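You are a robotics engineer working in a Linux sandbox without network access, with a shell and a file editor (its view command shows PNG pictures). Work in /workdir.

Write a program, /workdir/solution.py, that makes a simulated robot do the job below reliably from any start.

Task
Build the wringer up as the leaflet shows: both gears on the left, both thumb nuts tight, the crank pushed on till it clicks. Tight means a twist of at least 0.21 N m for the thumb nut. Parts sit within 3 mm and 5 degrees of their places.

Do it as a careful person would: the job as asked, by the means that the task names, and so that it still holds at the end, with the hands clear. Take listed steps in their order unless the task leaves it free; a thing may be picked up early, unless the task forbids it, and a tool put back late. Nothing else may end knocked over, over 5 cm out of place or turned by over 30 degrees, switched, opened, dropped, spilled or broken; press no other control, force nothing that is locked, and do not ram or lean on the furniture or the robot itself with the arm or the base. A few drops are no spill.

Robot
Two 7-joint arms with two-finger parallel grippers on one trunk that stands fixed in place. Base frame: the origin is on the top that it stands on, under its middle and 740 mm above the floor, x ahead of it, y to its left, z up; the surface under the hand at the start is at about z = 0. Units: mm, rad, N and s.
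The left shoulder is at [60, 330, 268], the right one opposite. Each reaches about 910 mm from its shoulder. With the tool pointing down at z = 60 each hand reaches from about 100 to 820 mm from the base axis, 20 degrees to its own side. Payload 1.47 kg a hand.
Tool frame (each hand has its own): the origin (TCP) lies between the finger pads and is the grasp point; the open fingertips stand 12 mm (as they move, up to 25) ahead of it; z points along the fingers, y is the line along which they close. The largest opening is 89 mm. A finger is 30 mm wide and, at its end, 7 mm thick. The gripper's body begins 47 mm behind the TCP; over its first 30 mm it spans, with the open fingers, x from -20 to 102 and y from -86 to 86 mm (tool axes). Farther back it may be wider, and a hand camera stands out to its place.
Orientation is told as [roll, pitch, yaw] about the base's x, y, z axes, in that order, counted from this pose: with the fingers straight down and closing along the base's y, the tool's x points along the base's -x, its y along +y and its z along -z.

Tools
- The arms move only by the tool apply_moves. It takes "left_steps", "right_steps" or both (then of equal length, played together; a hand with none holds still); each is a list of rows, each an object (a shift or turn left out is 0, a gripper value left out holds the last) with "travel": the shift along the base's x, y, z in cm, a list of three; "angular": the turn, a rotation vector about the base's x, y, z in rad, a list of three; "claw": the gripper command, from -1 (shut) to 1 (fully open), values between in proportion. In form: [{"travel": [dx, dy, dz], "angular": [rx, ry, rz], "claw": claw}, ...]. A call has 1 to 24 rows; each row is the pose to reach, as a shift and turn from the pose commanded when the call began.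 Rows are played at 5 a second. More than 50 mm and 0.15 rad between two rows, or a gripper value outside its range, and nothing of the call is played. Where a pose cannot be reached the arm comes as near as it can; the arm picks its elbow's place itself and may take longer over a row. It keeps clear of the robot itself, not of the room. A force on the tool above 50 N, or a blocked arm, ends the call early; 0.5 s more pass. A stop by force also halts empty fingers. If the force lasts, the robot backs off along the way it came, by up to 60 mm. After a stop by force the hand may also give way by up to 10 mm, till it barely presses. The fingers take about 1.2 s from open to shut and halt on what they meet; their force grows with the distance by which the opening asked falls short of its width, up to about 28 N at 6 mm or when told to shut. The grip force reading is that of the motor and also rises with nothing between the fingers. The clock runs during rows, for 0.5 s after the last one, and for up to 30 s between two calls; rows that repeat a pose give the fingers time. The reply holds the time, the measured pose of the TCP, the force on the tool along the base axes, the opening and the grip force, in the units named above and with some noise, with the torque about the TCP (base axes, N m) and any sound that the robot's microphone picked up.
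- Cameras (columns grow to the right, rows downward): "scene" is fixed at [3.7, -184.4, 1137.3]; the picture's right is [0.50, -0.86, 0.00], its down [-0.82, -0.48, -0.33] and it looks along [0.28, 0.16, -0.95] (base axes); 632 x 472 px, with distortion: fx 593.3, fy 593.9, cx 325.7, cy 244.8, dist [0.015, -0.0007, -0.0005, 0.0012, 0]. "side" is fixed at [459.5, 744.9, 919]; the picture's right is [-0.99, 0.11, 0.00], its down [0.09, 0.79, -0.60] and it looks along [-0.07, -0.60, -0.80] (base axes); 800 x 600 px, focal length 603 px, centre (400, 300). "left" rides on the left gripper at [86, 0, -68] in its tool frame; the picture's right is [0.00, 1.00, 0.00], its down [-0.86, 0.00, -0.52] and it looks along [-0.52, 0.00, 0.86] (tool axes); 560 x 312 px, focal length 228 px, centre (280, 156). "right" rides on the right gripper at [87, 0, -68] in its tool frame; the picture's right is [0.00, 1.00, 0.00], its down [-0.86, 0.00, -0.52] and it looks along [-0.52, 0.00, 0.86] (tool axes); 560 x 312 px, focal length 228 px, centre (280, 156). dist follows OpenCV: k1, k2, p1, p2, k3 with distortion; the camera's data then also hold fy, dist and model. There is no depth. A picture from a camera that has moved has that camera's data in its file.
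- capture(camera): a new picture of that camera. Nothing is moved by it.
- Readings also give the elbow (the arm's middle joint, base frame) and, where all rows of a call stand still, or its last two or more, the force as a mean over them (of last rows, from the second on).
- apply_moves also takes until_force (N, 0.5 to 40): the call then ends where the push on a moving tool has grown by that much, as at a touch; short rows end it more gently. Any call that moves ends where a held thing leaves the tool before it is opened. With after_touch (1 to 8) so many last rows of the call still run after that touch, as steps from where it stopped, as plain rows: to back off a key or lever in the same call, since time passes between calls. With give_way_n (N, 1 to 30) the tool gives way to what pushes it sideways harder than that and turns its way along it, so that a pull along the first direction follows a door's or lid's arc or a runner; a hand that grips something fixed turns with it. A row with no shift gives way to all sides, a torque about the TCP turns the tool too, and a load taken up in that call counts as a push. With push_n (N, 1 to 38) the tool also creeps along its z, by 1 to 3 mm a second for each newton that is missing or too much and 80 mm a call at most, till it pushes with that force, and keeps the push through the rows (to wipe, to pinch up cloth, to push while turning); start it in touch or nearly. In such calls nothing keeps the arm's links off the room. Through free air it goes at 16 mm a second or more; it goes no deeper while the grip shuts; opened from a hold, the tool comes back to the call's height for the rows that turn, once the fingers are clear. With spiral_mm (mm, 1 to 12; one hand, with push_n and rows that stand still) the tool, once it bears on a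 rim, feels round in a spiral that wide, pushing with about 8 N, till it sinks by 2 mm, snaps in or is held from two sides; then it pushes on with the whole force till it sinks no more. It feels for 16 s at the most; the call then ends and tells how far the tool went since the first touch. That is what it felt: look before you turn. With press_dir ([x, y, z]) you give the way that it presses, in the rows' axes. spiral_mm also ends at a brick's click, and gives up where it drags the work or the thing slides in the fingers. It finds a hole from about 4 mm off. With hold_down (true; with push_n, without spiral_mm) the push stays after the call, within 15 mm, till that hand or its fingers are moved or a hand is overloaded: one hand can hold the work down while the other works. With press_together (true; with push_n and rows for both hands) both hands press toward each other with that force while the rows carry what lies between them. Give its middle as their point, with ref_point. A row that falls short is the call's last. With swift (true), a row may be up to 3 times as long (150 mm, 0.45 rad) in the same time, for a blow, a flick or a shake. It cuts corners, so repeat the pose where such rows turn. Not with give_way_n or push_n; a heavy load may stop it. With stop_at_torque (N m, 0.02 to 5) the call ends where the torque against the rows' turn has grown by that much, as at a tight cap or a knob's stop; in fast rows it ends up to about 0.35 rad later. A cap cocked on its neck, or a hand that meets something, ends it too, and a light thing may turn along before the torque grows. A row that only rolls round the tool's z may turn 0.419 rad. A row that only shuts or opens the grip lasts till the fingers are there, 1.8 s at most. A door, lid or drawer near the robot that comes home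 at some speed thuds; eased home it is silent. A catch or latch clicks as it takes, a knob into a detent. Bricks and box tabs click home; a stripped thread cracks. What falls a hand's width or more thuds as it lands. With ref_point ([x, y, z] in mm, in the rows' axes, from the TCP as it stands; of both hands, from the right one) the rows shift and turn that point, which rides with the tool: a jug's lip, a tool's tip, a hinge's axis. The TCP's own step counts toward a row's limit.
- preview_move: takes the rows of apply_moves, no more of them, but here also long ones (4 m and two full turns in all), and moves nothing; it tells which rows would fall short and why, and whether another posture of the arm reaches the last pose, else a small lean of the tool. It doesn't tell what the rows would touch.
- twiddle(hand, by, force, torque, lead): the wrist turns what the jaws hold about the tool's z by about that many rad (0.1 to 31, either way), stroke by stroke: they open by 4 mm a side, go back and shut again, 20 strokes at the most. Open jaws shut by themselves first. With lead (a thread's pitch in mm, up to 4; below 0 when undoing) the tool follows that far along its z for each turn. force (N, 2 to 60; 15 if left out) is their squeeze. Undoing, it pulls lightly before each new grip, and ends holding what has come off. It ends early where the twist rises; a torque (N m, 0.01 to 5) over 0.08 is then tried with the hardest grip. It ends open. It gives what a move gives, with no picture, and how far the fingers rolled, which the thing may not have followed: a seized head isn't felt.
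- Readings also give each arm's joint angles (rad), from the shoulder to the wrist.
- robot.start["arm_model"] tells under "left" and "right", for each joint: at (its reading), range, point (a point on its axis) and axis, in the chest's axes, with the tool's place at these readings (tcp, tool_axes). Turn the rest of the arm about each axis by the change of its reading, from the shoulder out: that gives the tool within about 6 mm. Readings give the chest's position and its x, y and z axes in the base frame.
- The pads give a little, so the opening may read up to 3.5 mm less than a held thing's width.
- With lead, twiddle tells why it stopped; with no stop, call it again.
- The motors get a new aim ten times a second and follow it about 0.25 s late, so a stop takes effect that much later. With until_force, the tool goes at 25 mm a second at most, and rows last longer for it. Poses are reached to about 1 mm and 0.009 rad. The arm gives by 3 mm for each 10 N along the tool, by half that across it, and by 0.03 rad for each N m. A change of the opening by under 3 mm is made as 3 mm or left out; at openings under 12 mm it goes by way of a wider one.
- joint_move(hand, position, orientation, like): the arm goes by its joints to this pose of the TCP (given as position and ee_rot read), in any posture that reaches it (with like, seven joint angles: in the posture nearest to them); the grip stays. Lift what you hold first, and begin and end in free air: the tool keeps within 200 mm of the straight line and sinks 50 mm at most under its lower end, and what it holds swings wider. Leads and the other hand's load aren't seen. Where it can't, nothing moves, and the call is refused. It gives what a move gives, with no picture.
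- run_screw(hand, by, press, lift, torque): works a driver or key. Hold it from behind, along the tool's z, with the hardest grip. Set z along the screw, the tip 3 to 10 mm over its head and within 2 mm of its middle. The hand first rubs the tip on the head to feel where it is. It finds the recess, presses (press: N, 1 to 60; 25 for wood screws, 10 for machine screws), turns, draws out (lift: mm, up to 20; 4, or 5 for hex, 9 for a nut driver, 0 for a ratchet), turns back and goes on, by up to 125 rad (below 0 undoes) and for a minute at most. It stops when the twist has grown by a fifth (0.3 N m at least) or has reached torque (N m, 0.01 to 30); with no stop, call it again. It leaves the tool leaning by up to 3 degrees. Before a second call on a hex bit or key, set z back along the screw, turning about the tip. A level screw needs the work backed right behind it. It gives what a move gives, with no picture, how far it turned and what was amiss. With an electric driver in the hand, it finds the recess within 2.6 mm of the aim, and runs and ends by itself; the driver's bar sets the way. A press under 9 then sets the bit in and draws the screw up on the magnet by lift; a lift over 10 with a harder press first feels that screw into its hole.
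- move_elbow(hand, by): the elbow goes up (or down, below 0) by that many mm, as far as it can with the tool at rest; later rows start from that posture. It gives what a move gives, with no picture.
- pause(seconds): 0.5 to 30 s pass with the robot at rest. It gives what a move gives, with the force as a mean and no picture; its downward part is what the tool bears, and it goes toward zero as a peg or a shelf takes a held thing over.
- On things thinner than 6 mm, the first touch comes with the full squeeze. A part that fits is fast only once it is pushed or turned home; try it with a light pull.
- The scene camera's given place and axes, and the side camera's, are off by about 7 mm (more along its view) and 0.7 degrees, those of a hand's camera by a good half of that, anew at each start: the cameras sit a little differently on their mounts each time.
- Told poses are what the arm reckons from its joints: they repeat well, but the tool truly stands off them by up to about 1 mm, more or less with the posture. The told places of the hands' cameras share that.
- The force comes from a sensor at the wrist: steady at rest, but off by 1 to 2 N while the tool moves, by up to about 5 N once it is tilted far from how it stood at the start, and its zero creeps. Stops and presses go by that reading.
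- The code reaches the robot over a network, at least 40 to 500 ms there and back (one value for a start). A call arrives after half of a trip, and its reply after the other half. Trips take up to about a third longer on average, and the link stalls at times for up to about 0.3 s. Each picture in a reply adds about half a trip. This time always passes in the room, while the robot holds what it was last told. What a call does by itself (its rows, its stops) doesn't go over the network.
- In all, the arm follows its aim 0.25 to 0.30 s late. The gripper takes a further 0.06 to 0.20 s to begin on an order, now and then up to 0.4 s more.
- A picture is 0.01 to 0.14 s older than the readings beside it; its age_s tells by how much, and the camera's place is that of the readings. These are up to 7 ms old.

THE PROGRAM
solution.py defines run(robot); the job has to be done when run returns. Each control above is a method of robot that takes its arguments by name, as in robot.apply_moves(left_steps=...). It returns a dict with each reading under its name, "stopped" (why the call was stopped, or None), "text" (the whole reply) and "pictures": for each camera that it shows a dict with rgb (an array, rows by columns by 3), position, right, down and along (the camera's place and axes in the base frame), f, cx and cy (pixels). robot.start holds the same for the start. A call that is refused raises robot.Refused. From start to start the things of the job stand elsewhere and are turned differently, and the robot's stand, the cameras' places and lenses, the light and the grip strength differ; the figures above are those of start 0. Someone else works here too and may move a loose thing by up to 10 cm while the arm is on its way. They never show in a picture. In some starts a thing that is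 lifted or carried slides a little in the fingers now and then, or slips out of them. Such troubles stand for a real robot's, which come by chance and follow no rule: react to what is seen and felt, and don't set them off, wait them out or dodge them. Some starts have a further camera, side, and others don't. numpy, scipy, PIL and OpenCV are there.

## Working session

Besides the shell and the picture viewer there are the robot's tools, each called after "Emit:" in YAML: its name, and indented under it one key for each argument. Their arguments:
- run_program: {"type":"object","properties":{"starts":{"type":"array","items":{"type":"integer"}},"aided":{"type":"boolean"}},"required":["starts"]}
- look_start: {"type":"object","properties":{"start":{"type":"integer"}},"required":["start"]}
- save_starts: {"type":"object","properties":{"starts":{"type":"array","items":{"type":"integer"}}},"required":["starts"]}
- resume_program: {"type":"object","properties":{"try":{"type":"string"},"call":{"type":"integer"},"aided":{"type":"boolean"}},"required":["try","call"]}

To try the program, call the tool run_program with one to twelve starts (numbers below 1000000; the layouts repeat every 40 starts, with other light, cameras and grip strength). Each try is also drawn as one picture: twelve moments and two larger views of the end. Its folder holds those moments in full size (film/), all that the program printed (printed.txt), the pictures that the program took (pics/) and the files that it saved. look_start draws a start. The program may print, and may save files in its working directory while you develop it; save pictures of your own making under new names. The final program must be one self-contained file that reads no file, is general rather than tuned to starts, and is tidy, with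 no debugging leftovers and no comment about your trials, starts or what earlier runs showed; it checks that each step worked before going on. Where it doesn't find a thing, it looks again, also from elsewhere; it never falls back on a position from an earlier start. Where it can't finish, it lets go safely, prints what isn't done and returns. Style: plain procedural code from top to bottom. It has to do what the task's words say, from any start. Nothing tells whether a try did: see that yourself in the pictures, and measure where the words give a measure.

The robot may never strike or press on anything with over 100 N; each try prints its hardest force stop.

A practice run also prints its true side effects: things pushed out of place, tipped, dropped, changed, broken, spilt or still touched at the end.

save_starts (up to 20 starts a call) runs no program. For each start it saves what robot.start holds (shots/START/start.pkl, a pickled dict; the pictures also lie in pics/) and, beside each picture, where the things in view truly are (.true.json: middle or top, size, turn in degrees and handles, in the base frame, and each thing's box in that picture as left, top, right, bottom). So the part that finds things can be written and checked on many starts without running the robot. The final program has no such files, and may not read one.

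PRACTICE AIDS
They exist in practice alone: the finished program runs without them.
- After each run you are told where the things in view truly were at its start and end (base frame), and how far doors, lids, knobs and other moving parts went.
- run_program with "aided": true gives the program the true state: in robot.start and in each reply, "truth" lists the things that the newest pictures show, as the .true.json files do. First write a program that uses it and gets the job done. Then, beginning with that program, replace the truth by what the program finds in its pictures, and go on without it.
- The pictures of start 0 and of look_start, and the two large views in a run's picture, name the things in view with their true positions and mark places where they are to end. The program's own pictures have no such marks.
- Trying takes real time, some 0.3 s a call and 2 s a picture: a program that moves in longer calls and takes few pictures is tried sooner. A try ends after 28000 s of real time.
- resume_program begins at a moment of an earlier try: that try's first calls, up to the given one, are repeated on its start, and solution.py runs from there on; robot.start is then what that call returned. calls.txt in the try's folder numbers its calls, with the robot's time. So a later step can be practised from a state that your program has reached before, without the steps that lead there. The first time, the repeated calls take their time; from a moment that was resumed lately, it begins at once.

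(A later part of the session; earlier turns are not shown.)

```bash
cd /workdir && cat src/45_map.py
```

```text
# ---------------------------------------------------------------- the map of the table

RAISED = range(12, 180, 13)


def new_part(kind, place=None):
    return Record(kind=kind, shape=kind.shape, pose=place, hand=None, sure=False, fitted=False, support=0)


def is_large(kind):
    return np.max(kind.shape.high - kind.shape.low) > 60


def heading_of(matrix):
    return np.degrees(np.arctan2(-matrix[0, 1], matrix[1, 1]))


def over_frame(point):
    return (np.abs(carry(invert(world.frame.pose), point)) < FRAME.shape.high)[:2].all()


def tall_things(without=None):
    return [thing for thing in obstacles(without) if carry(thing.pose, corners(thing.shape))[:, 2].max() > 27]


def map_cells(height):
    xs, ys = np.arange(0, 800, MAP_CELL), world.frame.pose[1, 3] + np.arange(-WORK_SPAN, WORK_SPAN, MAP_CELL)
    return np.stack(np.broadcast_arrays(xs[:, None], ys, float(height)), 2)


def overhead(views, height, level=0, tint=None):
    """The mean of the views as seen from straight above, sharp at a height over a level.

    It leaves out the known things, and all that is not seen against the table.
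    """
    points, total, weights, count = map_cells(level + height), 0, 1e-9, 0
    for view in views:
        pixels, depth = project(view, points)
        behind = (on_level(view, pixels.reshape(-1, 2), 0).reshape(points.shape) - points[0, 0]) / MAP_CELL
        weight = warp(open_ground(view, obstacles(), level, tint), pixels) * warp(world.table, behind[..., 1::-1])
        weight = (weight * (depth > 50) * (300 / np.maximum(depth, 100)) ** 2)[..., None]
        total = total + weight * warp(develop(*view.exposure).rgb, pixels)
        weights, count = weights + weight, count + (weight[..., 0] > 0.01)
    return Record(known=count > bool(level), likeness={}, glare=0,
                  hsv=cv2.cvtColor(np.float32(total / weights), cv2.COLOR_RGB2HSV))


def map_top(views):
    """Notes which cells of the map lie on the table."""
    world.table = np.ones(map_cells(0).shape[:2], bool)
    plan, brush = overhead(views, 0), np.ones((5, 5), np.uint8)
    grey = cv2.erode(np.uint8(plan.known & (plan.hsv[..., 1] < 0.3)), brush)
    outline = max(cv2.findContours(grey, cv2.RETR_EXTERNAL, cv2.CHAIN_APPROX_SIMPLE)[0], key=cv2.contourArea)
    top = np.int32(cv2.boxPoints(cv2.minAreaRect(outline)).round())
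    world.table = cv2.erode(cv2.fillConvexPoly(0 * grey, top, 1), brush) > 0


def map_hazards():
    """Notes over which cells a dropped part may fall off the table, or end where the fingers can't get at it."""
    cells = map_cells(0)
    over_pan = (np.abs(carry(invert(world.frame.pose), cells))[..., :2] < (70, 95)).all(2)
    at_leaflet = distance(LEAFLET_STAND, carry(invert(world.leaflet.pose), cells.reshape(-1, 3))) < 25
    hazards = ~world.table | over_pan | at_leaflet.reshape(over_pan.shape) | (from_columns(cells) < 100)
    world.hazards = cv2.GaussianBlur(np.float32(hazards), (0, 0), 25 / MAP_CELL)


def patch_scores(views, kind, level):
    """For each cell of the map, how much it looks like the middle of a patch of a kind's colour and size."""
    lie = rested(kind, kind.rests[0], 0 if level else kind.rack)
    points = carry(lie, hulls(kind.shape)[kind.shape.tint == kind.tint])
    extent, large = np.ptp(points, axis=(0, 1))[:2], is_large(kind)
    plan = overhead(views, points[..., 2].mean() if large else 10, level, kind.tint)
    bright = brightness(plan, kind.tint)
    if kind.tint in (WHITE, CREAM):
        bright = np.clip(bright - np.median(bright[plan.known]), -0.2, 1)
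    bright, extent = np.float32(bright * plan.known), extent if large else np.minimum(extent, 20)
    scores = []
    for angle in range(0, 180, 6 if large else 180):
        core, whole = (cv2.fillConvexPoly(np.zeros((121, 121), np.float32), np.int32(
            cv2.boxPoints(((60, 60), extent / MAP_CELL + rim, angle)).round()), 1) for rim in (0, 9))
        scores.append(cv2.filter2D(bright, -1, core / core.sum() - 0.7 * (whole - core) / (whole - core).sum()))
    bearers = [world.frame] + world.racks + [part for part in world.parts if part.sure]
    borne = not level or room(map_cells(level), 0.45 * extent.max() + 18, bearers) < 0
    return np.max(scores, 0) * borne


def leads(views, kind, levels):
    """Places on these levels where a part of a kind may lie, the likeliest first."""
    scores, cells, places = np.array([patch_scores(views, kind, level) for level in levels]), map_cells(0), []
    while len(places) < 12 and scores.max() > 0.08:
        index, *cell = np.unravel_index(scores.argmax(), scores.shape)
        places.append(cells[tuple(cell)] + levels[index] * Z)
        scores[:, np.linalg.norm(cells - cells[tuple(cell)], axis=2) < (40 if is_large(kind) else 26)] = 0
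    return places


def showing(views, thing, most=4):
    """The nearest views in which a good part of the thing is in sight."""
    points = carry(thing.pose, balls(thing.shape)[:, :3])
    shares = [in_sight(view, points, tall_things(thing)).mean() for view in views]
    ranges = [apart(view.camera, thing.pose) / max(share, 0.01) for view, share in zip(views, shares)]
    return [views[index] for index in np.argsort(ranges)[:most] if shares[index] > 0.3]


def examine(views, part, reaches=(5, 3, 2), spread=None):
    """Fits a part to the views that show it; without a spread in its own axes, it keeps its height and tilt."""
    views, part.support = showing(views, part), 0
    if views:
        pivot = pose(middle(part), part.pose[:3, :3])
        if spread is None:
            pivot = pose(middle(part)) @ turn(Z, heading_of(part.pose))
            spread = leeway((6, 6, 2), (0.7, 2, 4)) if part.kind is BOARD else leeway((6, 6, 0.4), (0.5, 0.5, 10))
        result = fit(views, part, spread, reaches, pivot, others=tall_things(part), view_spread=(0.6, 0.08))
        part.pose, part.support = result.pose, result.support
        part.pose = shift(z=max(-lowest(part), 0)) @ part.pose


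def end_for_end(part):
    """A part like this one, turned half round the middle of what has its colour."""
    points = hulls(part.shape)[part.shape.tint == part.kind.tint]
    about = pose(carry(part.pose, (points.min((0, 1)) + points.max((0, 1))) / 2))
    return new_part(part.kind, about @ HALF_TURNS[1] @ invert(about) @ part.pose)


def guesses(views, place, kinds):
    """Parts of these kinds, lying in any way near a place, fitted to the views; the best first."""
    sightings, level = [], place[2]
    for view, kind in itertools.product(views, kinds):
        free, slide = open_ground(view, obstacles(), level, kind.tint), 38 if is_large(kind) else 22
        for down, height in itertools.product(kind.rests, {level or kind.rack, level}):
            angles = np.arange(0, max(kind.turns, 1) if down @ Z < -0.99 else 360, 10)
            score, found = detect(view, kind, free, place, rested(kind, down, height), angles, slide)
            sightings.append((score, new_part(kind, found)))
    parts = [part for _, part in sorted(sightings, key=lambda sighting: -sighting[0])[:6 * len(views)]]
    for part in list(parts):
        examine(views, part)
        if part.kind.turns == 360:
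            parts.append(end_for_end(part))
            examine(views, parts[-1])
    return sorted(parts, key=lambda part: -part.support - 0.04 * part.pose[2, 2])


def from_things(part, things):
    """The gap between a part and the nearest of these things."""
    rows = balls(part.shape)
    return min((distance(thing.shape, carry(invert(thing.pose) @ part.pose, rows[:, :3])) - rows[:, 3]).min()
               for thing in things)


def propped(views, part, tries):
    """The part at any height and tilt, as where it leans on something, that suits the views best."""
    size = part.shape.high - part.shape.low
    spread = np.concatenate([np.full(3, 8), np.minimum(22 / np.sqrt(size @ size - size ** 2), 0.4)])
    if part.kind.twins is ROLLS:
        spread[4] = 1e-3
    for share in np.linspace(1, 0.3, tries):
        about = pose(middle(part), part.pose[:3, :3])
        stray = nudge(about, share * spread * world.dice.normal(size=6)) @ invert(about)
        trial = new_part(part.kind, stray @ part.pose)
        examine(views, trial, (8, 5, 3, 2), spread)
        if (trial.support > part.support and from_things(trial, tall_things()) > -3
                and (from_things(trial, obstacles() + world.racks) < 4 or trial.support > part.support + 0.25)):
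            part = trial
    return part


def identify(views, place, kinds, fallen):
    """The part that suits the views best near a place; a fallen one need not lie flat."""
    parts = guesses(views, place, kinds)
    if not fallen or len(views) < 2 or parts[0].support > 0.88:
        return parts[0]
    best = propped(views, max((propped(views, part, 10) for part in parts[:4]), key=lambda part: part.support), 30)
    return best if best.support > max(parts[0].support + 0.06, 0.72) else parts[0]


def unfitted(kind):
    return [part for part in world.parts if part.kind is kind and not part.fitted]


def missing(kinds):
    return [part for part in world.parts if part.kind in kinds and not part.sure]


def is_known(found):
    return any(np.linalg.norm(middle(found) - middle(part)) < 14 for part in world.parts if part.sure)


def claim(found):
    """Enters a sighting in the map, with the rack that it lies on."""
    for part in missing([found.kind])[:1]:
        first_sight = part.pose is None
        part.pose, part.support, part.sure = found.pose, found.support, True
        if part.kind.turns == 180 and part.pose[1, 1] < 0:
            part.pose = part.pose @ HALF_TURNS[1]
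        level = pose(part.pose[:3, 3]) @ turn(Z, heading_of(part.pose))
        if first_sight and part.kind.rack and middle(part)[2] - np.ptp(corners(part.shape)[:, 2]) / 2 > 6:
            world.racks.append(Record(shape=CRADLE if part.kind in (DRIVEN, TOP) else RACK, pose=level))


def look_closely(place, kinds):
    """Looks at a place, from up to three sides, till it is clear what lies there; gives the views."""
    views, fallen = [], any(part.pose is not None for part in missing(kinds))
    for enough in (np.inf if fallen else 0.86, 0.74, 0.62):
        more = view_from(plan_look(place + 10 * Z, 280 if is_large(kinds[0]) else 200, 25, views))
        if not more:
            break
        views += more
        found = identify(views, place, kinds, fallen)
        if is_known(found):
            break
        if found.support > enough:
            claim(found)
        if not 0.25 + 0.1 * len(views) - 0.15 * fallen < found.support <= enough:
            break
    return views


def follow_leads(views, levels=(0,)):
    fresh = []
    for kinds in FAMILIES:
        if views and missing(kinds):
            for place in leads(views, kinds[0], levels)[:len(missing(kinds)) + 2]:
                if missing(kinds) and room(place[None] + 12 * Z, 0, [part for part in world.parts if part.sure]) > 4:
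                    fresh += look_closely(place, kinds)
    return fresh


def survey(centre, scatter):
    """Views of the whole table from high above."""
    views = []
    for hand in HANDS:
        side = np.sign(world.arms[hand].shoulder[1])
        for x, y in ((190, 560), (470, 500), (470, 170), (200, 130)):
            target = np.array([x, centre + side * y, 0]) + world.dice.uniform(-1, 1, 3) * [scatter, scatter, 0]
            views += view_from(sorted(aims(hand, target, ((450, 85), (520, 70))), key=effort))
        park(hand)
    return views


def calibrate(views):
    """Looks at the frame from very different sides, to learn how the cameras sit on the hands."""
    for hand in HANDS:
        plans = aims(hand, middle(world.frame), ((290, 55), (300, 85), (380, 45), (480, 35)))
        chosen = sorted(plans, key=effort)[:1]
        while len(chosen) < min(5, len(plans)):
            chosen.append(max(plans, key=lambda plan: min(
                np.linalg.norm(difference(plan.path[0], other.path[0])[1]) for other in chosen) - 0.5 * plan.cost))
        views += [view for plan in chosen for view in view_from([plan])]
        park(hand)
    result = fit(views, world.frame, leeway((5, 5, 0.6), (0.05, 0.05, 2)), (6, 4, 3, 2, 2), others=[world.leaflet],
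                 view_spread=(0.5, 0.08), mount_spread=((3, 3, 6), 0.4))
    world.frame.pose, world.mounts = result.pose, result.mounts
    for view in views:
        view.camera = view.told @ world.mounts[view.hand]


def map_table():
    """Finds the frame, the leaflet and the parts. What lies beyond them is kept clear of, unseen."""
    world.unknown = [Record(shape=solid([box(220, 1200, -1500, 1500, 0, 270, DARK)]), pose=np.eye(4))]
    for hand in HANDS:
        park(hand)
    views = []
    for scatter in (0, 80, 120):
        views += survey(0, scatter)
        frame = search_upright(views, FRAME, np.arange(150, 650, 10), np.arange(-600, 600, 10))
        x, y = frame.pose[:2, 3]
        leaflet = search_upright(views, LEAFLET, x + np.arange(100, 500, 10), y + np.arange(-300, 300, 10))
        if min(frame.support, leaflet.support) > 0.4:
            break
    else:
        raise Setback("the frame and its leaflet were not found")
    world.frame = Record(shape=FRAME.shape, pose=frame.pose)
    world.leaflet = Record(shape=LEAFLET_STAND, pose=leaflet.pose)
    world.unknown = [Record(shape=solid([box(220, 1200, side * WORK_SPAN, side * 2000, 0, 270, DARK)]), pose=shift(y=y))
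                     for side in BOTH]
    world.fixtures += [world.frame, world.leaflet]
    calibrate(views)
    map_top(views)
    map_hazards()
    world.unknown = [zone for zone, rim in zip(world.unknown, (-8, 8)) if world.table[:, rim].any()]
    world.parts = [new_part(kind) for kind in KINDS for _ in range(kind.count)]
    follow_leads(follow_leads(views))


def look_around(thing, sides):
    views = []
    for _ in range(sides):
        views += view_from(plan_look(middle(thing) * [1, 1, 0] + 30 * Z, 360, 110, views))
    return views


def find_again(part):
    """Looks for a part where it was last known to be, and then all over the table and on the frame."""
    for sides, scatter in ((1, 0), (3, 0), (3, 40), (4, 80), (4, 120))[0 if part.pose is not None else 2:]:
        views = survey(np.clip(world.frame.pose[1, 3], -200, 200), scatter) if scatter else []
        views += look_around(world.frame if scatter else part, sides)
        for levels in ((0,), RAISED)[:sides]:
            follow_leads(views, levels)
            if part.sure:
                return
    raise Loss(f"the {part.kind.name} was not found")
```

```bash
cd /workdir && cat src/50_hold.py
```

```text
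# ---------------------------------------------------------------- taking and putting down

# The tool's lean in degrees, how far the fingertips' lower corner then stands behind what they pinch, and a price.
LEANS = ((0, 15.5, 0), (20, 8.6, 0), (35, 3.4, 0), (50, -1.7, 0), (65, -6.9, 0),
         (12, 22, 1.5), (27, 15, 1.5), (42, 6, 1.5), (52, 3, 1.5), (62, 0.5, 1.5))


def chance_leans(count=50):
    """Rows like those of LEANS, drawn from all that still have the pads over what they pinch."""
    leans = world.dice.uniform(1, 68, count)
    farthest_back = np.minimum(31 * np.cos(np.radians(leans)) - 4, 7.5 / np.tan(np.radians(leans)))
    return np.column_stack([leans, world.dice.uniform(4 - leans / 6, farthest_back), np.zeros(count)])


def ways_down(tool):
    """The paths by which the tool may come to a grasp: aslant, from high above, or along its fingers."""
    up, back = unit(Z - tool[2, 1] * tool[:3, 1]), -tool[:3, 2]
    in_frame = over_frame(tool[:3, 3])
    slanted = [(up + back) / (up + back)[2] * height + 15 * up for height in (70, 25, 0)]
    plumb = [(height + 15) * Z for height in (*np.arange(max(230 - tool[2, 3], 70), 30, -45), 25, 0)]
    endwise = [back * length + 2 * Z for length in ((90, 65, 40, 15) if in_frame else (130, 100, 70, 40, 15))]
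    return [[pose(offset) @ tool for offset in (*way, 0 * Z)] for way in (slanted, plumb, endwise)[int(in_frame):]]


def path_to(plan, tool):
    """The path of a plan, moved so that it ends at this pose."""
    return [pose(stop[:3, 3] - plan.path[-1][:3, 3]) @ tool for stop in plan.path]


def leaning(plan):
    return 0.04 * np.degrees(np.arccos(min(-plan.path[-1][2, 2], 1)))


def reaches(hand, hold, part, lies):
    """The plans that bring the open hand round a part, for each of the poses in which it might lie."""
    things, plans = obstacles(part) + world.racks + world.unknown, []
    for lie in lies:
        for spare, gap, price in ((16, 5, 0), (11, 1.5, 1), (8, 0, 3), (6, -1.5, 8)):
            rows, tool = hand_balls(hold.width + spare), lie @ hold.pose
            paths = ways_down(tool) if hand_fits([tool], rows, things, gap) else []
            paths.sort(key=lambda path: -min(column_gap(path, rows).min(), COLUMN_GAP))
            path = next((path for path in paths if hand_fits(path, rows, things, gap)), None)
            plan = path and posture(hand, path, rows, things, gap)
            if plan:
                plan.cost += price + leaning(plan) / 2 + (path is not paths[0])
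                plans.append(Record(**vars(plan), hold=hold, opening=hold.width + spare, lie=lie))
                break
    return plans


def fittings(hand, hold, step):
    """The plans that bring a part, so held, to its place in the wringer."""
    things, plans = obstacles(*unfitted(step.kind)) + world.unknown, []
    for twin in step.kind.twins:
        path = [tool_at(step, twin, invert(hold.pose), stop) for stop in step.stops]
        plan = posture(hand, path, hand_balls(hold.width + 7), things, 0, spare=1.2 if step.kind is NUT else 0)
        if plan:
            plans.append(Record(**vars(plan) | {"cost": plan.cost + leaning(plan)}, twin=twin))
    return plans


def tool_at(step, twin, grip, stop):
    """Where the tool is when the part in it is so many mm short of its release."""
    return world.frame.pose @ pose(step.way * stop) @ step.release @ twin @ invert(grip)


def best_pair(firsts, seconds):
    """The cost of the two plans that go best together, and those plans; or None."""
    pairs = [(first.cost + second.cost + 0.25 * np.abs(first.track[0] - second.track[0]).max(), first, second)
             for first in firsts for second in seconds]
    return min(pairs, key=lambda pair: pair[0], default=None)


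def plan_transfer(part, lie, offers):
    """The best way to take a part that lies so and to fit it with the same grip, or None."""
    if lie[:3, :3] @ part.kind.ready @ -Z < 0.96:
        return None
    lies = [lie @ twin for twin in part.kind.twins]
    pairs = [best_pair(reaches(hand, hold, part, lies), plans) for hand, hold, plans in offers]
    return min(filter(None, pairs), key=lambda pair: pair[0], default=None)


def is_handy(pair, offers):
    """Whether such a way is not much more awkward than the fitting itself has to be."""
    return pair is not None and pair[0] < min(plan.cost for *_, plans in offers for plan in plans) + 7


def go_in(plan):
    """Moves to the start of a plan whose path leads in among things, and notes the way out."""
    go(plan)
    world.way_out[plan.hand] = plan.path


def come_out(hand):
    """Leaves by the way that the hand came in."""
    path, world.way_out[hand] = world.way_out[hand], None
    if path:
        way = unit(path[0][:3, 3] - path[-1][:3, 3])
        left = (path[0][:3, 3] - tool_of(hand)[:3, 3]) @ way
        if left > 30:
            glide(hand, pose(18 * unit(path[-2][:3, 3] - path[-1][:3, 3])) @ world.commanded[hand], 8, guard=25)
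        if left > 3:
            glide(hand, pose(way * ((path[0][:3, 3] - tool_of(hand)[:3, 3]) @ way)) @ world.commanded[hand], 14)


def lies_still(hand, part, reaches, least, within):
    """Fits a part to a new picture; tells whether it is within so many mm of its old place, or else hidden."""
    views, expected = showing(snap(hand), part), part.pose
    examine(views, part, reaches)
    if views and (part.support < least or apart(part.pose, expected) > within):
        part.pose = expected
        return False
    return True


def come_down(part, plan):
    """Brings the open fingers round a part, looking twice on the way; gives the tool pose that was aimed at."""
    hand, mapped = plan.hand, part.pose
    if lies_still(hand, part, (8, 5, 3, 2), 0.45, 8):
        plan.lie, seen = part.pose @ invert(mapped) @ plan.lie, part.pose
        path = path_to(plan, plan.lie @ plan.hold.pose)
        if glide(hand, path[-3], 10, guard=7) and lies_still(hand, part, (4, 3, 2), 0.3, 4):
            part.pose = seen
            if all(glide(hand, stop, 10, guard=7) for stop in path[-2:]):
                return path[-1]
            if apart(tool_of(hand), path[-1]) < 3:
                glide(hand, shift(z=0.7) @ tool_of(hand))
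                return path[-1]
    world.misses.append(plan)
    if "out of reach" in world.reading["text"]:
        raise Setback(f"the {hand} hand does not reach the {part.kind.name}")
    part.sure = False
    raise Setback(f"the {part.kind.name} does not lie as it was seen")


def shut_on(part, hand, width):
    """Shuts a hand on a part of this width; tells whether it is held."""
    set_opening(hand, 0)
    if not width - 4.5 < opening_of(hand) < width + 3:
        return False
    world.load[hand], part.hand, part.width = part, hand, opening_of(hand)
    return True


def can_rise(part, plan):
    """Whether a part that lies as in a plan stays clear of things on that plan's way out."""
    gaps = [from_things(new_part(part.kind, pose(share * (plan.path[0] - plan.path[-1])[:3, 3]) @ plan.lie),
                        obstacles(part)) for share in np.linspace(0, 1, 16)]
    return min(gaps) > min(gaps[0], 0) - 1


def draw_clear(part, plan):
    """Slides a held part out from under what it would hit as it rises; gives the plan for where it then is."""
    for lie in [] if can_rise(part, plan) else slides(part):
        moved = lie @ invert(part.pose)
        for onward in reaches(plan.hand, plan.hold, part, [moved @ plan.lie]):
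            if can_rise(part, onward):
                glide(plan.hand, shift(z=1.5) @ world.commanded[plan.hand])
                glide(plan.hand, moved @ world.commanded[plan.hand], 4, guard=12)
                world.way_out[plan.hand] = onward.path
                return onward
    return plan


def pick_up(part, plan):
    hand = plan.hand
    set_opening(hand, plan.opening)
    go_in(plan)
    tool = come_down(part, plan)
    if not shut_on(part, hand, plan.hold.width):
        part.sure = False
        world.misses.append(plan)
        set_opening(hand, plan.opening)
        raise Setback(f"the {part.kind.name} was not caught")
    part.taken = part.grip = shift(z=(tool - tool_of(hand))[:3, 3] @ tool[:3, 2]) @ invert(plan.hold.pose)
    part.home = plan
    part.home = draw_clear(part, plan)
    come_out(hand)


def put_down(part, plan):
    hand = part.hand
    go_in(plan)
    path = path_to(plan, plan.lie @ invert(part.grip))
    if glide(hand, path[-2], 10, guard=6):
        glide(hand, shift(z=-3) @ path[-1], 3, guard=3)
    if not world.reading["stopped"] and apart(tool_of(hand), path[-1]) > 6:
        world.misses.append(plan)
        raise Setback(f"the {hand} hand does not reach down with the {part.kind.name}")
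    let_go(part, sure=False)
    set_opening(hand, plan.opening)
    come_out(hand)
    look_closely(middle(part) * [1, 1, 0], [part.kind])


def loose_holds(kind, lie, resting, leans=LEANS):
    """Ways to take a part that lies so, only to put it down resting so.

    Where the fingertips come down on the table first, a small part is let go that little way above it.
    """
    lying = Record(shape=kind.shape, pose=lie)
    ground = 0 if is_large(kind) else max(lowest(lying), 0)
    for (lean, behind, price), way, twin, (centre, closing, width) in itertools.product(
            leans, BOTH, kind.twins[:6] if kind.turns == 0 else [np.eye(4)], kind.pinches):
        centre, closing = carry(lie @ twin, np.array(centre)), (lie @ twin)[:3, :3] @ closing
        if abs(closing[2]) < (0.6 if is_large(kind) else 0.3) and (lean or way > 0):
            level, angle = unit(closing * [1, 1, 0]), np.radians(lean)
            back = np.cross(level, Z) * way
            along = -np.cos(angle) * Z - np.sin(angle) * back
            corner = centre * [1, 1, 0] + back * behind + Z * max(centre[2] - 10, ground + 2)
            tips = corner - 15.5 * (np.cos(angle) * back - np.sin(angle) * Z)
            for side in BOTH if kind.turns or (tips - centre) @ along > -1 else ():
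                tool = grasp(tips, side * level, along, width).pose
                lifts = [lift for lift in ((0,) if is_large(kind) else (0, 3, 5, 7, 9, 11))
                         if hand_fits([shift(z=lift) @ resting @ invert(lie) @ tool], hand_balls(width + 8), [], 0)]
                if lifts and hand_fits([tool], hand_balls(width + 11), [lying], -0.5):
                    yield Record(pose=invert(lie) @ tool, width=width, lift=lifts[0],
                                 price=price + lifts[0] / 2 + np.linalg.norm(centre - middle(lying)) / 40)


def free_lies(part, resting):
    """Poses on the open table, near the part and the frame, for a part that rests so."""
    inner = cv2.erode(np.uint8(world.table), np.ones((41, 41), np.uint8), borderValue=0) > 0
    spots = map_cells(0)[::14, ::14][inner[::14, ::14]]
    things, rows = obstacles(part) + world.racks + world.unknown, balls(part.shape)
    spots = spots[(room(spots + 30 * Z, 0, things, 45) > 0) & (spots[:, 0] > 150) & (from_columns(spots) > 190)]
    order = np.linalg.norm(spots - middle(part), axis=1) + np.linalg.norm(spots - middle(world.frame), axis=1)
    for spot, angle in itertools.product(spots[np.argsort(order)[:40]], range(0, 360, 45)):
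        lie = pose(spot) @ turn(Z, angle) @ resting
        if room(carry(shift(z=0.6) @ lie, rows[:, :3]), rows[:, 3], things, 25).min() > 0:
            yield lie


def takes(part, holds, lie):
    """Plans to take a part that lies so, by these holds and either hand."""
    return (plan for hold in holds for hand in HANDS for plan in reaches(hand, hold, part, [lie]))


def plan_put(part, resting, serves, leans=LEANS):
    """The plans to take a part by the easiest hold and to put it down, resting so, where that serves; or None."""
    ends = [part.pose] + [part.pose @ shift(z=part.shape.high[2]) @ turn(X, 180)] * (part.kind.turns == 0)
    picks = sorted((pick for lie in ends for pick in takes(part, loose_holds(part.kind, lie, resting, leans), lie)),
                   key=lambda pick: pick.cost + pick.hold.price)[:12]
    lies, useless = list(free_lies(part, resting)) if picks else [], set()
    for pick, index in itertools.product(picks, range(len(lies))):
        puts = [] if index in useless else reaches(pick.hand, pick.hold, part, [shift(z=pick.hold.lift) @ lies[index]])
        if puts and puts[0].cost < pick.cost + 8:
            if serves(lies[index]):
                return pick, puts[0]
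            useless.add(index)
    return None


def plan_relay(part, offers):
    """The plans to put a part down ready for fitting, or else so that it can be turned so next; or None."""
    kind, lying, ready = part.kind, -part.pose[2, :3], rested(part.kind, part.kind.ready)
    upright = lying @ kind.ready > 0.8
    resting = rested(kind, lying) if upright else ready
    plans = plan_put(part, resting,
                     lambda lie: is_handy(plan_transfer(part, lie @ invert(resting) @ ready, offers), offers))
    for down in sorted(kind.rests, key=lambda down: -down @ lying):
        onward = [] if plans or down @ kind.ready > 0.8 else list(loose_holds(kind, rested(kind, down), ready))
        if onward:
            plans = plan_put(part, rested(kind, down),
                             lambda lie: len(list(takes(part, onward, lie))) > len(onward) / 3)
    return plans


def plan_rescue(part):
    """The plans to take a part out of a tight spot in any way at all and to put it in the open; or None."""
    for leans in (LEANS, chance_leans(), chance_leans()):
        plans = plan_put(part, rested(part.kind, -part.pose[2, :3]), lambda lie: apart(lie, part.pose) > 80, leans)
        if plans:
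            return plans
        if part.kind.turns == 0:
            part.pose = part.pose @ turn(Z, world.dice.uniform(0, 30))
    return None


def relay(part, plans):
    """Takes a part and puts it down again by a pair of plans; tells whether there were any."""
    if plans:
        pick_up(part, plans[0])
        put_down(part, plans[1])
    return plans is not None


def presses(part):
    """Ways to set the shut fingertips, or their lowest edge, just over the top of a part."""
    points = carry(part.pose, hulls(part.shape).reshape(-1, 3))
    top = pose(points[points[:, 2] > points[:, 2].max() - 1.5].mean(0) + 4 * Z)
    for lean, roll, heading in itertools.product((0, 25, 45, 58, 70, 80), (0, 90, 270, 180), range(0, 360, 20)):
        tips = top @ turn(Z, heading) @ turn(Y, lean) @ pose(rotation=FINGERS_DOWN) @ turn(Z, roll)
        tool = tips @ shift(*np.sign(tips[2, :2].round(3)) * (15.5, 7.5), -fingertip(0))
        if lean or not roll:
            yield Record(pose=invert(part.pose) @ tool, width=0)


def slides(part):
    """The poses to which a part can slide along the ground, those with most room to take it first."""
    things, ends = obstacles(part) + world.racks + world.unknown, []
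    holds = list(loose_holds(part.kind, part.pose, rested(part.kind, -part.pose[2, :3])))
    touching = min(from_things(part, things), 0) - 1
    for heading, length in itertools.product(range(0, 360, 30), (20, 40, 70)):
        lies = [pose(turn(Z, heading)[:3, 0] * far) @ part.pose for far in range(10, length + 1, 10)]
        if all(from_things(new_part(part.kind, lie), things) > touching for lie in lies):
            hands = [([lies[-1] @ hold.pose], hand_balls(hold.width + 14)) for hold in holds]
            free = sum(column_gap(*hand)[0] > 5 and hand_fits(*hand, things, 1) for hand in hands)
            ends.append((length / 40 - free, lies[-1]))
    return [lie for _, lie in sorted(ends, key=lambda end: end[0])]


def drag(part):
    """Draws a part that can't be taken into more room, under the shut fingertips; tells whether it could."""
    plans = sorted(itertools.islice(takes(part, presses(part), part.pose), 14), key=lambda plan: plan.cost)
    for lie, plan in itertools.product(slides(part)[:8] if plans else [], plans):
        if reaches(plan.hand, plan.hold, part, [lie]):
            hand, travel = plan.hand, (lie - part.pose)[:3, 3]
            set_opening(hand, 0)
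            go_in(plan)
            glide(hand, shift(z=-24) @ come_down(part, plan), 2, guard=4)
            glide(hand, shift(z=-1.5) @ world.commanded[hand])
            glide(hand, pose(travel) @ world.commanded[hand], 4, guard=18)
            glide(hand, shift(z=5) @ tool_of(hand))
            part.pose, part.sure = lie, False
            come_out(hand)
            return True
    return False
```

```bash
cd /workdir && cat src/60_fit.py src/70_run.py
```

```text
# ---------------------------------------------------------------- fitting parts to the wringer

GRIP_LEEWAY = leeway((3, 0.5, 3), (0.7, 5, 0.7))
WATCHES = [*itertools.product((165, 220, 300, 420), (12, 30, 50)), (240, 72), (300, 72), (420, 72)]
END_PLAY = 2.5
PITCH = 1.25
THREAD = 9
SLIPS = [shift(), shift(z=5), shift(x=5), shift(x=-5), turn(Y, 9), turn(Y, -9)]
SEARCH = [(0, 0), (0, 0), (1.5, 0), (-1.5, 0), (0.7, 1.3), (-0.7, -1.3), (-0.7, 1.3), (0.7, -1.3), (3.2, 0), (-3.2, 0)]


def near_frame(without):
    return [part for part in world.parts if part.fitted and part is not without] + [world.leaflet]


def fit_to_frame(views, part, guess, spread, reaches, pivot=None):
    """Fits a part from a guess on, with the frame as the measure of where the cameras are."""
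    guessed = Record(shape=part.shape, pose=guess, hand=part.hand)
    return fit(views, guessed, spread, reaches, pivot, [world.frame], near_frame(part), (0.7, 0.1), (0.3, 0.03))


def measure_grip(part, hands):
    """Measures how the part sits in the fingers, as seen against the frame.

    Between the pads it can only have slid and turned; of a stubby part, the pictures tell little about the turn.
    """
    views, tool, slid = snap(*hands), tool_of(part.hand), part.grip @ invert(part.taken)
    stubby = np.max(part.shape.high - part.shape.low) < 40
    turned = turn(Y, np.degrees(np.arctan2(slid[0, 2], slid[2, 2])) * (0.5 if stubby else 1))
    loose = GRIP_LEEWAY * np.repeat([1, 0.2 if stubby else 1], 3)

    def attempt(slip, spread, reaches):
        guess = tool @ slip @ shift(slid[0, 3], 0, slid[2, 3]) @ turned @ part.taken
        return fit_to_frame(views, part, guess, spread, reaches, tool)

    best = attempt(shift(), loose * [0.3, 1, 0.3, 1, 0.3, 1], (3, 3, 2))
    for slip in SLIPS[:1 if best.support > 0.8 else 4 if stubby else 6]:
        slipped = attempt(slip, loose, (7, 4, 3, 2))
        if slipped.support > max(best.support + 0.05, 0.45):
            best = slipped
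    part.pose, part.grip, part.support = best.pose, invert(tool) @ best.pose, best.support


def information(view, part, pivot):
    edges = visible_edges(view, part, [world.frame, *near_frame(part)])
    rows = twist_rows(edges, pivot)
    return rows.T * (edges.weight * edges.contour * np.where(edges.tint == STEEL, 0.3, 1)) @ rows


def post_watcher(part, plan):
    """Brings the other hand's camera to where it adds most to what the holding hand's camera sees."""
    hand = part.hand
    company = claimed(hand, np.vstack([plan.track, joints_of(hand)]), hand_balls(part.width + 20, part))
    levers = np.array([np.hstack([np.eye(3), np.cross(corner, np.eye(3))])
                       for corner in carry(part.grip, corners(part.shape))])
    held = {stop: Record(shape=part.shape, pose=plan.path[stop] @ part.grip) for stop in (0, 2)}
    plans = aims(OTHER[hand], middle(held[2]), WATCHES, company)
    costs = 0.1 * np.array([effort(watch) for watch in plans])
    for stop, weight in ((0, 0.15), (2, 0.5)):
        tool, holding = plan.path[stop], (hand, plan.track[stop])
        known = np.diag(GRIP_LEEWAY ** -2) + 0.3 * information(outlook(hand, holding), held[stop], tool)
        for index, watch in enumerate(plans):
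            view = outlook(watch.hand, holding, (watch.hand, watch.track[0]))
            doubt = np.linalg.inv(known + information(view, held[stop], tool))
            costs[index] += weight * np.log(np.einsum("nij,jk,nik->", levers, doubt, levers))
    return go_to_any([plans[index] for index in np.argsort(costs)]) + [hand]


def line_up(part, step, twin, hands, stop, within):
    """Measures and corrects till the part stands in line at a stop, within so many mm."""
    for _ in range(3):
        measure_grip(part, hands)
        if part.support < 0.25 and is_large(part.kind):
            raise Setback(f"the {step.name} is not seen in the fingers")
        if not hand_fits([tool_at(step, twin, part.grip, 0)], hand_balls(part.width), obstacles(), -4):
            raise Setback(f"the {step.name} has slid too far in the fingers")
        target = tool_at(step, twin, part.grip, stop)
        glide(part.hand, target, 4, guard=8)
        if farthest(part.shape, target @ part.grip, part.pose) < within:
            return


def draw_back(part, step, twin, stop):
    """Takes a held part straight back to a stop."""
    way = world.frame.pose[:3, :3] @ step.way
    left = (tool_at(step, twin, part.grip, stop) - tool_of(part.hand))[:3, 3] @ way
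    glide(part.hand, pose(way * left) @ world.commanded[part.hand], 8, guard=25)


def approach(part, step, twin, hands):
    """Takes a held part from clear of the frame to just before its entry."""
    for _ in range(3):
        line_up(part, step, twin, hands, step.stops[0], 8)
        if glide(part.hand, tool_at(step, twin, part.grip, step.stops[2]), 10, guard=8):
            return
        draw_back(part, step, twin, step.stops[0])
    raise Setback(f"the {step.name} touched before its entry")


def insert(part, step, twin, hands):
    """Takes a held part from before its entry to its release, under a force guard."""
    hand, axes = part.hand, world.frame.pose[:3, :3]
    way = axes @ step.way
    for along, across in SEARCH:
        line_up(part, step, twin, hands, step.stops[2], 2.5)
        offset = tool_of(hand)[:3, :2] @ [along, across]
        offset = pose(offset - offset @ way * way)
        if along or across:
            glide(hand, offset @ tool_at(step, twin, part.grip, step.stops[2]), 4, guard=8)
        glide(hand, offset @ tool_at(step, twin, part.grip, -0.3 * step.push), 5, guard=step.push or 8)
        if (tool_of(hand) - tool_at(step, twin, part.grip, 0))[:3, 3] @ way < step.short:
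            if step.aside:
                glide(hand, pose(axes @ X * step.aside) @ world.commanded[hand], 1)
            return
        draw_back(part, step, twin, step.stops[2])
    raise Setback(f"the {step.name} did not go in")


def clicked():
    return "snap" in world.sounds or "click" in world.sounds


def shove(hand, travel, guard):
    """Pushes against a thing, and then eases off where the hand stands."""
    target = pose(travel) @ world.commanded[hand]
    glide(hand, target, 1.5, guard=guard)
    if not world.reading["stopped"]:
        world.commanded[hand] = target
        glide(hand, tool_of(hand))
    world.commanded[hand] = tool_of(hand)


def press_hub(part, way, guard):
    """Lets go of the crank, presses on its hub with the shut fingertips and takes hold of it again."""
    hand, width, held = part.hand, part.width, world.commanded[part.hand]
    let_go(part, sure=True)
    set_opening(hand, width + 12)
    glide(hand, pose(40 * way) @ held, 10, guard=10)
    set_opening(hand, 0)
    edge = min(carry(held, np.array([(15.5, 0, fingertip(0)), (-15.5, 0, fingertip(0))])), key=lambda end: end @ way)
    touching = pose(carry(part.pose, -23 * Y) - edge) @ held
    glide(hand, pose(8 * way) @ touching, 6, guard=10)
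    shove(hand, -32 * way, guard)
    glide(hand, pose(40 * way) @ held, 10)
    set_opening(hand, width + 12)
    glide(hand, held, 6, guard=8)
    if not shut_on(part, hand, width):
        part.sure = False
        raise Setback("the crank came off again")


def push_on(part, step, hands):
    """Pushes the crank on till it clicks."""
    way = world.frame.pose[:3, :3] @ step.way
    shove(part.hand, -24 * way, 30)
    for guard in (38, None, None):
        if not clicked():
            measure_grip(part, hands)
            press_hub(part, way, guard)
    if not clicked():
        raise Setback("the crank did not click")


def crank_offset(part, seat, hands):
    """How far the crank is seen to stand inward of its seat, and by how many degrees it has swung."""
    views, spread = snap(*hands), leeway((0.7, 3, 0.7), (0.5, 6, 0.5))
    results = [fit_to_frame(views, part, seat @ turn(Y, swing), spread, (7, 4, 3, 2), seat)
               for swing in range(-42, 43, 14)]
    travel, spin = difference(np.eye(4), invert(seat) @ max(results, key=lambda result: result.support).pose)
    return np.clip(travel[1], -END_PLAY, END_PLAY), np.degrees(spin[1])


def hang_crank(part, step, hand, hands):
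    """Turns the crank to and fro, which sets the pressure blocks upright, till it hangs straight amid its play."""
    seat = world.frame.pose @ step.seat
    held, inward, swing = invert(seat) @ world.commanded[hand], END_PLAY, 0
    for _ in range(4):
        glide(hand, seat @ held, 6, guard=8)
        set_opening(hand, 0)
        held = shift(y=-inward) @ held
        for angle in (-26, -swing):
            glide(hand, seat @ turn(Y, angle) @ held, 1, guard=20)
        set_opening(hand, part.width + 12)
        glide(hand, seat @ shift(y=-70) @ held, 10, guard=15)
        inward, swing = crank_offset(part, seat, hands)
        if abs(inward) < 1.3 and abs(swing) < 2:
            return


def centre_on_nut(hand, step, height):
    """Sets the open jaws squarely round a nut that stands so high over its seat."""
    if opening_of(hand) < 38:
        set_opening(hand, 42)
    tool = world.commanded[hand]
    upright = pose(tool[:3, 3], squared_up([tool[:3, 0] * [1, 1, 0], tool[:3, 1] * [1, 1, 0], -Z]))
    off = (world.frame.pose @ step.seat @ shift(z=height) @ NUT.grasps[0].pose - tool)[:3, 3]
    glide(hand, pose(off - np.clip(off, -0.6, 0.6)) @ upright, 4, guard=8)


def tighten(hand, step, height=THREAD):
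    """Runs a nut down from a height; tells whether it took the torque. One that binds early is backed off first."""
    turned, misses = max(THREAD - height, 0) / PITCH * 2 * np.pi, 0
    for torque in (0.3, 0.3, 0.3, 0.3, 0.3, 0.26, 0.26, 0.23):
        centre_on_nut(hand, step, max(THREAD - turned * PITCH / (2 * np.pi), 2))
        reply = act("twiddle", hand=hand, by=20.0, lead=PITCH, torque=torque)
        turned, stopped = turned + reply["fingers rolled"], reply["stopped"] or ""
        if "twist" in stopped and turned > 20:
            return True
        if "twist" in stopped:
            act("twiddle", hand=hand, by=-3.0, lead=-PITCH)
        misses += "nothing" in stopped
        if misses > 1 or turned > 100:
            break
    return False


def fit_at_seat(views, part, step):
    """Fits a part from its seat on, and from a little short of it; gives the best result."""
    results = [fit_to_frame(views, part, pose(step.way * lift) @ world.frame.pose @ step.seat, leeway(2, 3), (4, 3, 2))
               for lift in (0, 5, 10)]
    return max(results, key=lambda result: result.support + 0.08 * (result is results[0]))


def inspect(part, step, hands):
    """Raises a setback if a part that was let go is seen off its seat, or is missed there and found elsewhere."""
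    views, seat = snap(*hands), world.frame.pose @ step.seat
    for looks_left in (2, 1, 0):
        best = fit_at_seat(views, part, step)
        part.pose, part.support = seat, best.support
        if (best.support > (0.55 if part.kind is BLOCK else 0.4)
                and farthest(part.shape, best.pose, seat) < (9 if part.kind is CRANK else 4.5)):
            return
        if looks_left:
            views += view_from(plan_look(middle(part), 240, 5, views))
    seated = middle(part)
    part.fitted, part.sure = False, best.support > 0.55
    if part.sure:
        part.pose = best.pose
    else:
        with contextlib.suppress(Setback):
            find_again(part)
    if part.sure and (best.support > 0.55 or np.linalg.norm(middle(part) - seated) > 4):
        raise Setback(f"the {step.name} is not in its place")
    part.pose, part.fitted, part.sure = seat, True, True


def dropped_in(part, step):
    """Whether a part that left the hand over its seat is seen to have come down there, or a nut on its stud.

    If it has caught on the way instead, it is entered in the map as it hangs.
    """
    seat, views = world.frame.pose @ step.seat, []
    if step.kind is CRANK or part.pose is None or apart(part.pose, seat) > 1.5 * (part.pose - seat)[2, 3] + 10:
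        return False
    for _ in range(3):
        views += view_from(plan_look(middle(new_part(part.kind, seat)) + 25 * Z, 260, 5, views))
    if not views:
        return False
    best = fit_at_seat(views, part, step)
    place = shift(z=np.clip((best.pose - seat)[2, 3], 0, THREAD + 3) if step.kind is NUT else 0) @ seat
    if best.support > 0.6 and farthest(part.shape, best.pose, place) < 3.5:
        part.pose, part.sure = place, True
        return True
    if not part.sure:
        trials = [propped(views, new_part(part.kind, shift(z=lift) @ seat), 8) for lift in range(0, step.stops[0], 12)]
        found = propped(views, max(trials, key=lambda trial: trial.support), 30)
        if found.support > 0.72 and not is_known(found):
            part.pose, part.sure = found.pose, True
    return False


def offers_for(step):
    """Each hand and hold by which a step's part can be fitted, with the plans for that."""
    offers = [(hand, hold, plans) for hand in HANDS for hold in step.kind.grasps
              if (plans := fittings(hand, hold, step))]
    if not offers:
        raise Setback(f"no hand reaches the place of the {step.name}")
    return offers


def fetch(step):
    """Takes up a part for a step, so that it can be fitted; gives it and the plan for fitting it."""
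    offers = offers_for(step)
    for relays_left in (3, 2, 1, 0):
        for part in unfitted(step.kind):
            if not part.sure:
                find_again(part)
        spares = [part for part in unfitted(step.kind) if over_frame(middle(part))] or unfitted(step.kind)
        choices = [(*pair, part) for part in spares if (pair := plan_transfer(part, part.pose, offers))]
        best = min(choices, key=lambda choice: choice[0], default=None)
        if relays_left and not is_handy(best, offers):
            if any(relay(part, plan_relay(part, offers)) for part in spares):
                continue
            if best is None and any(relay(part, plan_rescue(part)) or drag(part) for part in spares):
                continue
        if best is None:
            break
        _, pick, plan, part = best
        pick_up(part, pick)
        return part, plan
    places = [middle(part) for part in spares if part.sure]
    for part in world.parts:
        if part.sure and not part.fitted and any(np.linalg.norm(middle(part) - place) < 150 for place in places):
            part.sure = False
    raise Setback(f"no way was found to bring the {step.name} to its place")


def leave(part, step, hands, tight):
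    """Takes the last of the hands away from a fitted part, and looks that over."""
    set_opening(hands[-1], part.width + 8)
    come_out(hands[-1])
    inspect(part, step, hands)
    if not tight:
        print(f"The {step.name} did not take its torque.")


def take_over(part, step):
    """Finishes a step whose part has dropped in by itself."""
    if step.kind is not NUT:
        part.fitted = True
        return
    plan = min((plan for *_, plans in offers_for(step) for plan in plans), key=effort)
    set_opening(plan.hand, 42)
    go_in(plan)
    glide(plan.hand, plan.path[-1], 10, guard=8)
    part.fitted, part.width = True, NUT.grasps[0].width
    leave(part, step, [plan.hand], tighten(plan.hand, step, (part.pose - world.frame.pose @ step.seat)[2, 3]))


def do_step(step):
    for part in unfitted(step.kind):
        if dropped_in(part, step):
            take_over(part, step)
            return
    part, plan = fetch(step)
    go_in(plan)
    hands = post_watcher(part, plan)
    approach(part, step, plan.twin, hands)
    world.sounds = ""
    insert(part, step, plan.twin, hands)
    if step.kind is CRANK:
        push_on(part, step, hands)
    let_go(part, sure=True)
    part.fitted = True
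    if step.kind is CRANK:
        hang_crank(part, step, plan.hand, hands)
    leave(part, step, hands, step.kind is not NUT or tighten(plan.hand, step))


# ---------------------------------------------------------------- the job

STEP_SECONDS = 3000


def free_hands():
    """Draws the hands back and puts what they hold where it was taken from."""
    for hand in HANDS * 2:
        with contextlib.suppress(Setback):
            come_out(hand)
            if world.load[hand]:
                put_down(world.load[hand], world.load[hand].home)


def complete(step):
    patience, deadline = 16, world.reading["time"] + STEP_SECONDS
    while patience > 0 and world.reading["time"] < deadline:
        try:
            return do_step(step)
        except Setback as trouble:
            print(f"{step.name}: {trouble}")
            patience -= 8 if isinstance(trouble, Loss) else 1
            free_hands()
            if any(world.load.values()):
                break
    raise Setback(f"the {step.name} could not be fitted")


def retire(hand):
    """Sets down what a hand still holds, below where it is, and parks the arm."""
    with contextlib.suppress(Setback):
        part = world.load[hand]
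        if part:
            above = world.commanded[hand]
            glide(hand, shift(z=-above[2, 3]) @ above, 10, guard=4)
            let_go(part, sure=False)
            set_opening(hand, part.width + 10)
            glide(hand, above, 10, guard=15)
    with contextlib.suppress(Setback):
        park(hand)


def run(robot):
    wake_up(robot)
    steps = list(STEPS)
    try:
        map_table()
        while steps:
            complete(steps[0])
            steps.pop(0)
    except Setback as trouble:
        print(f"Giving up: {trouble}. Not done: {', '.join(step.name for step in steps)}.")
    for hand in HANDS:
        retire(hand)
```

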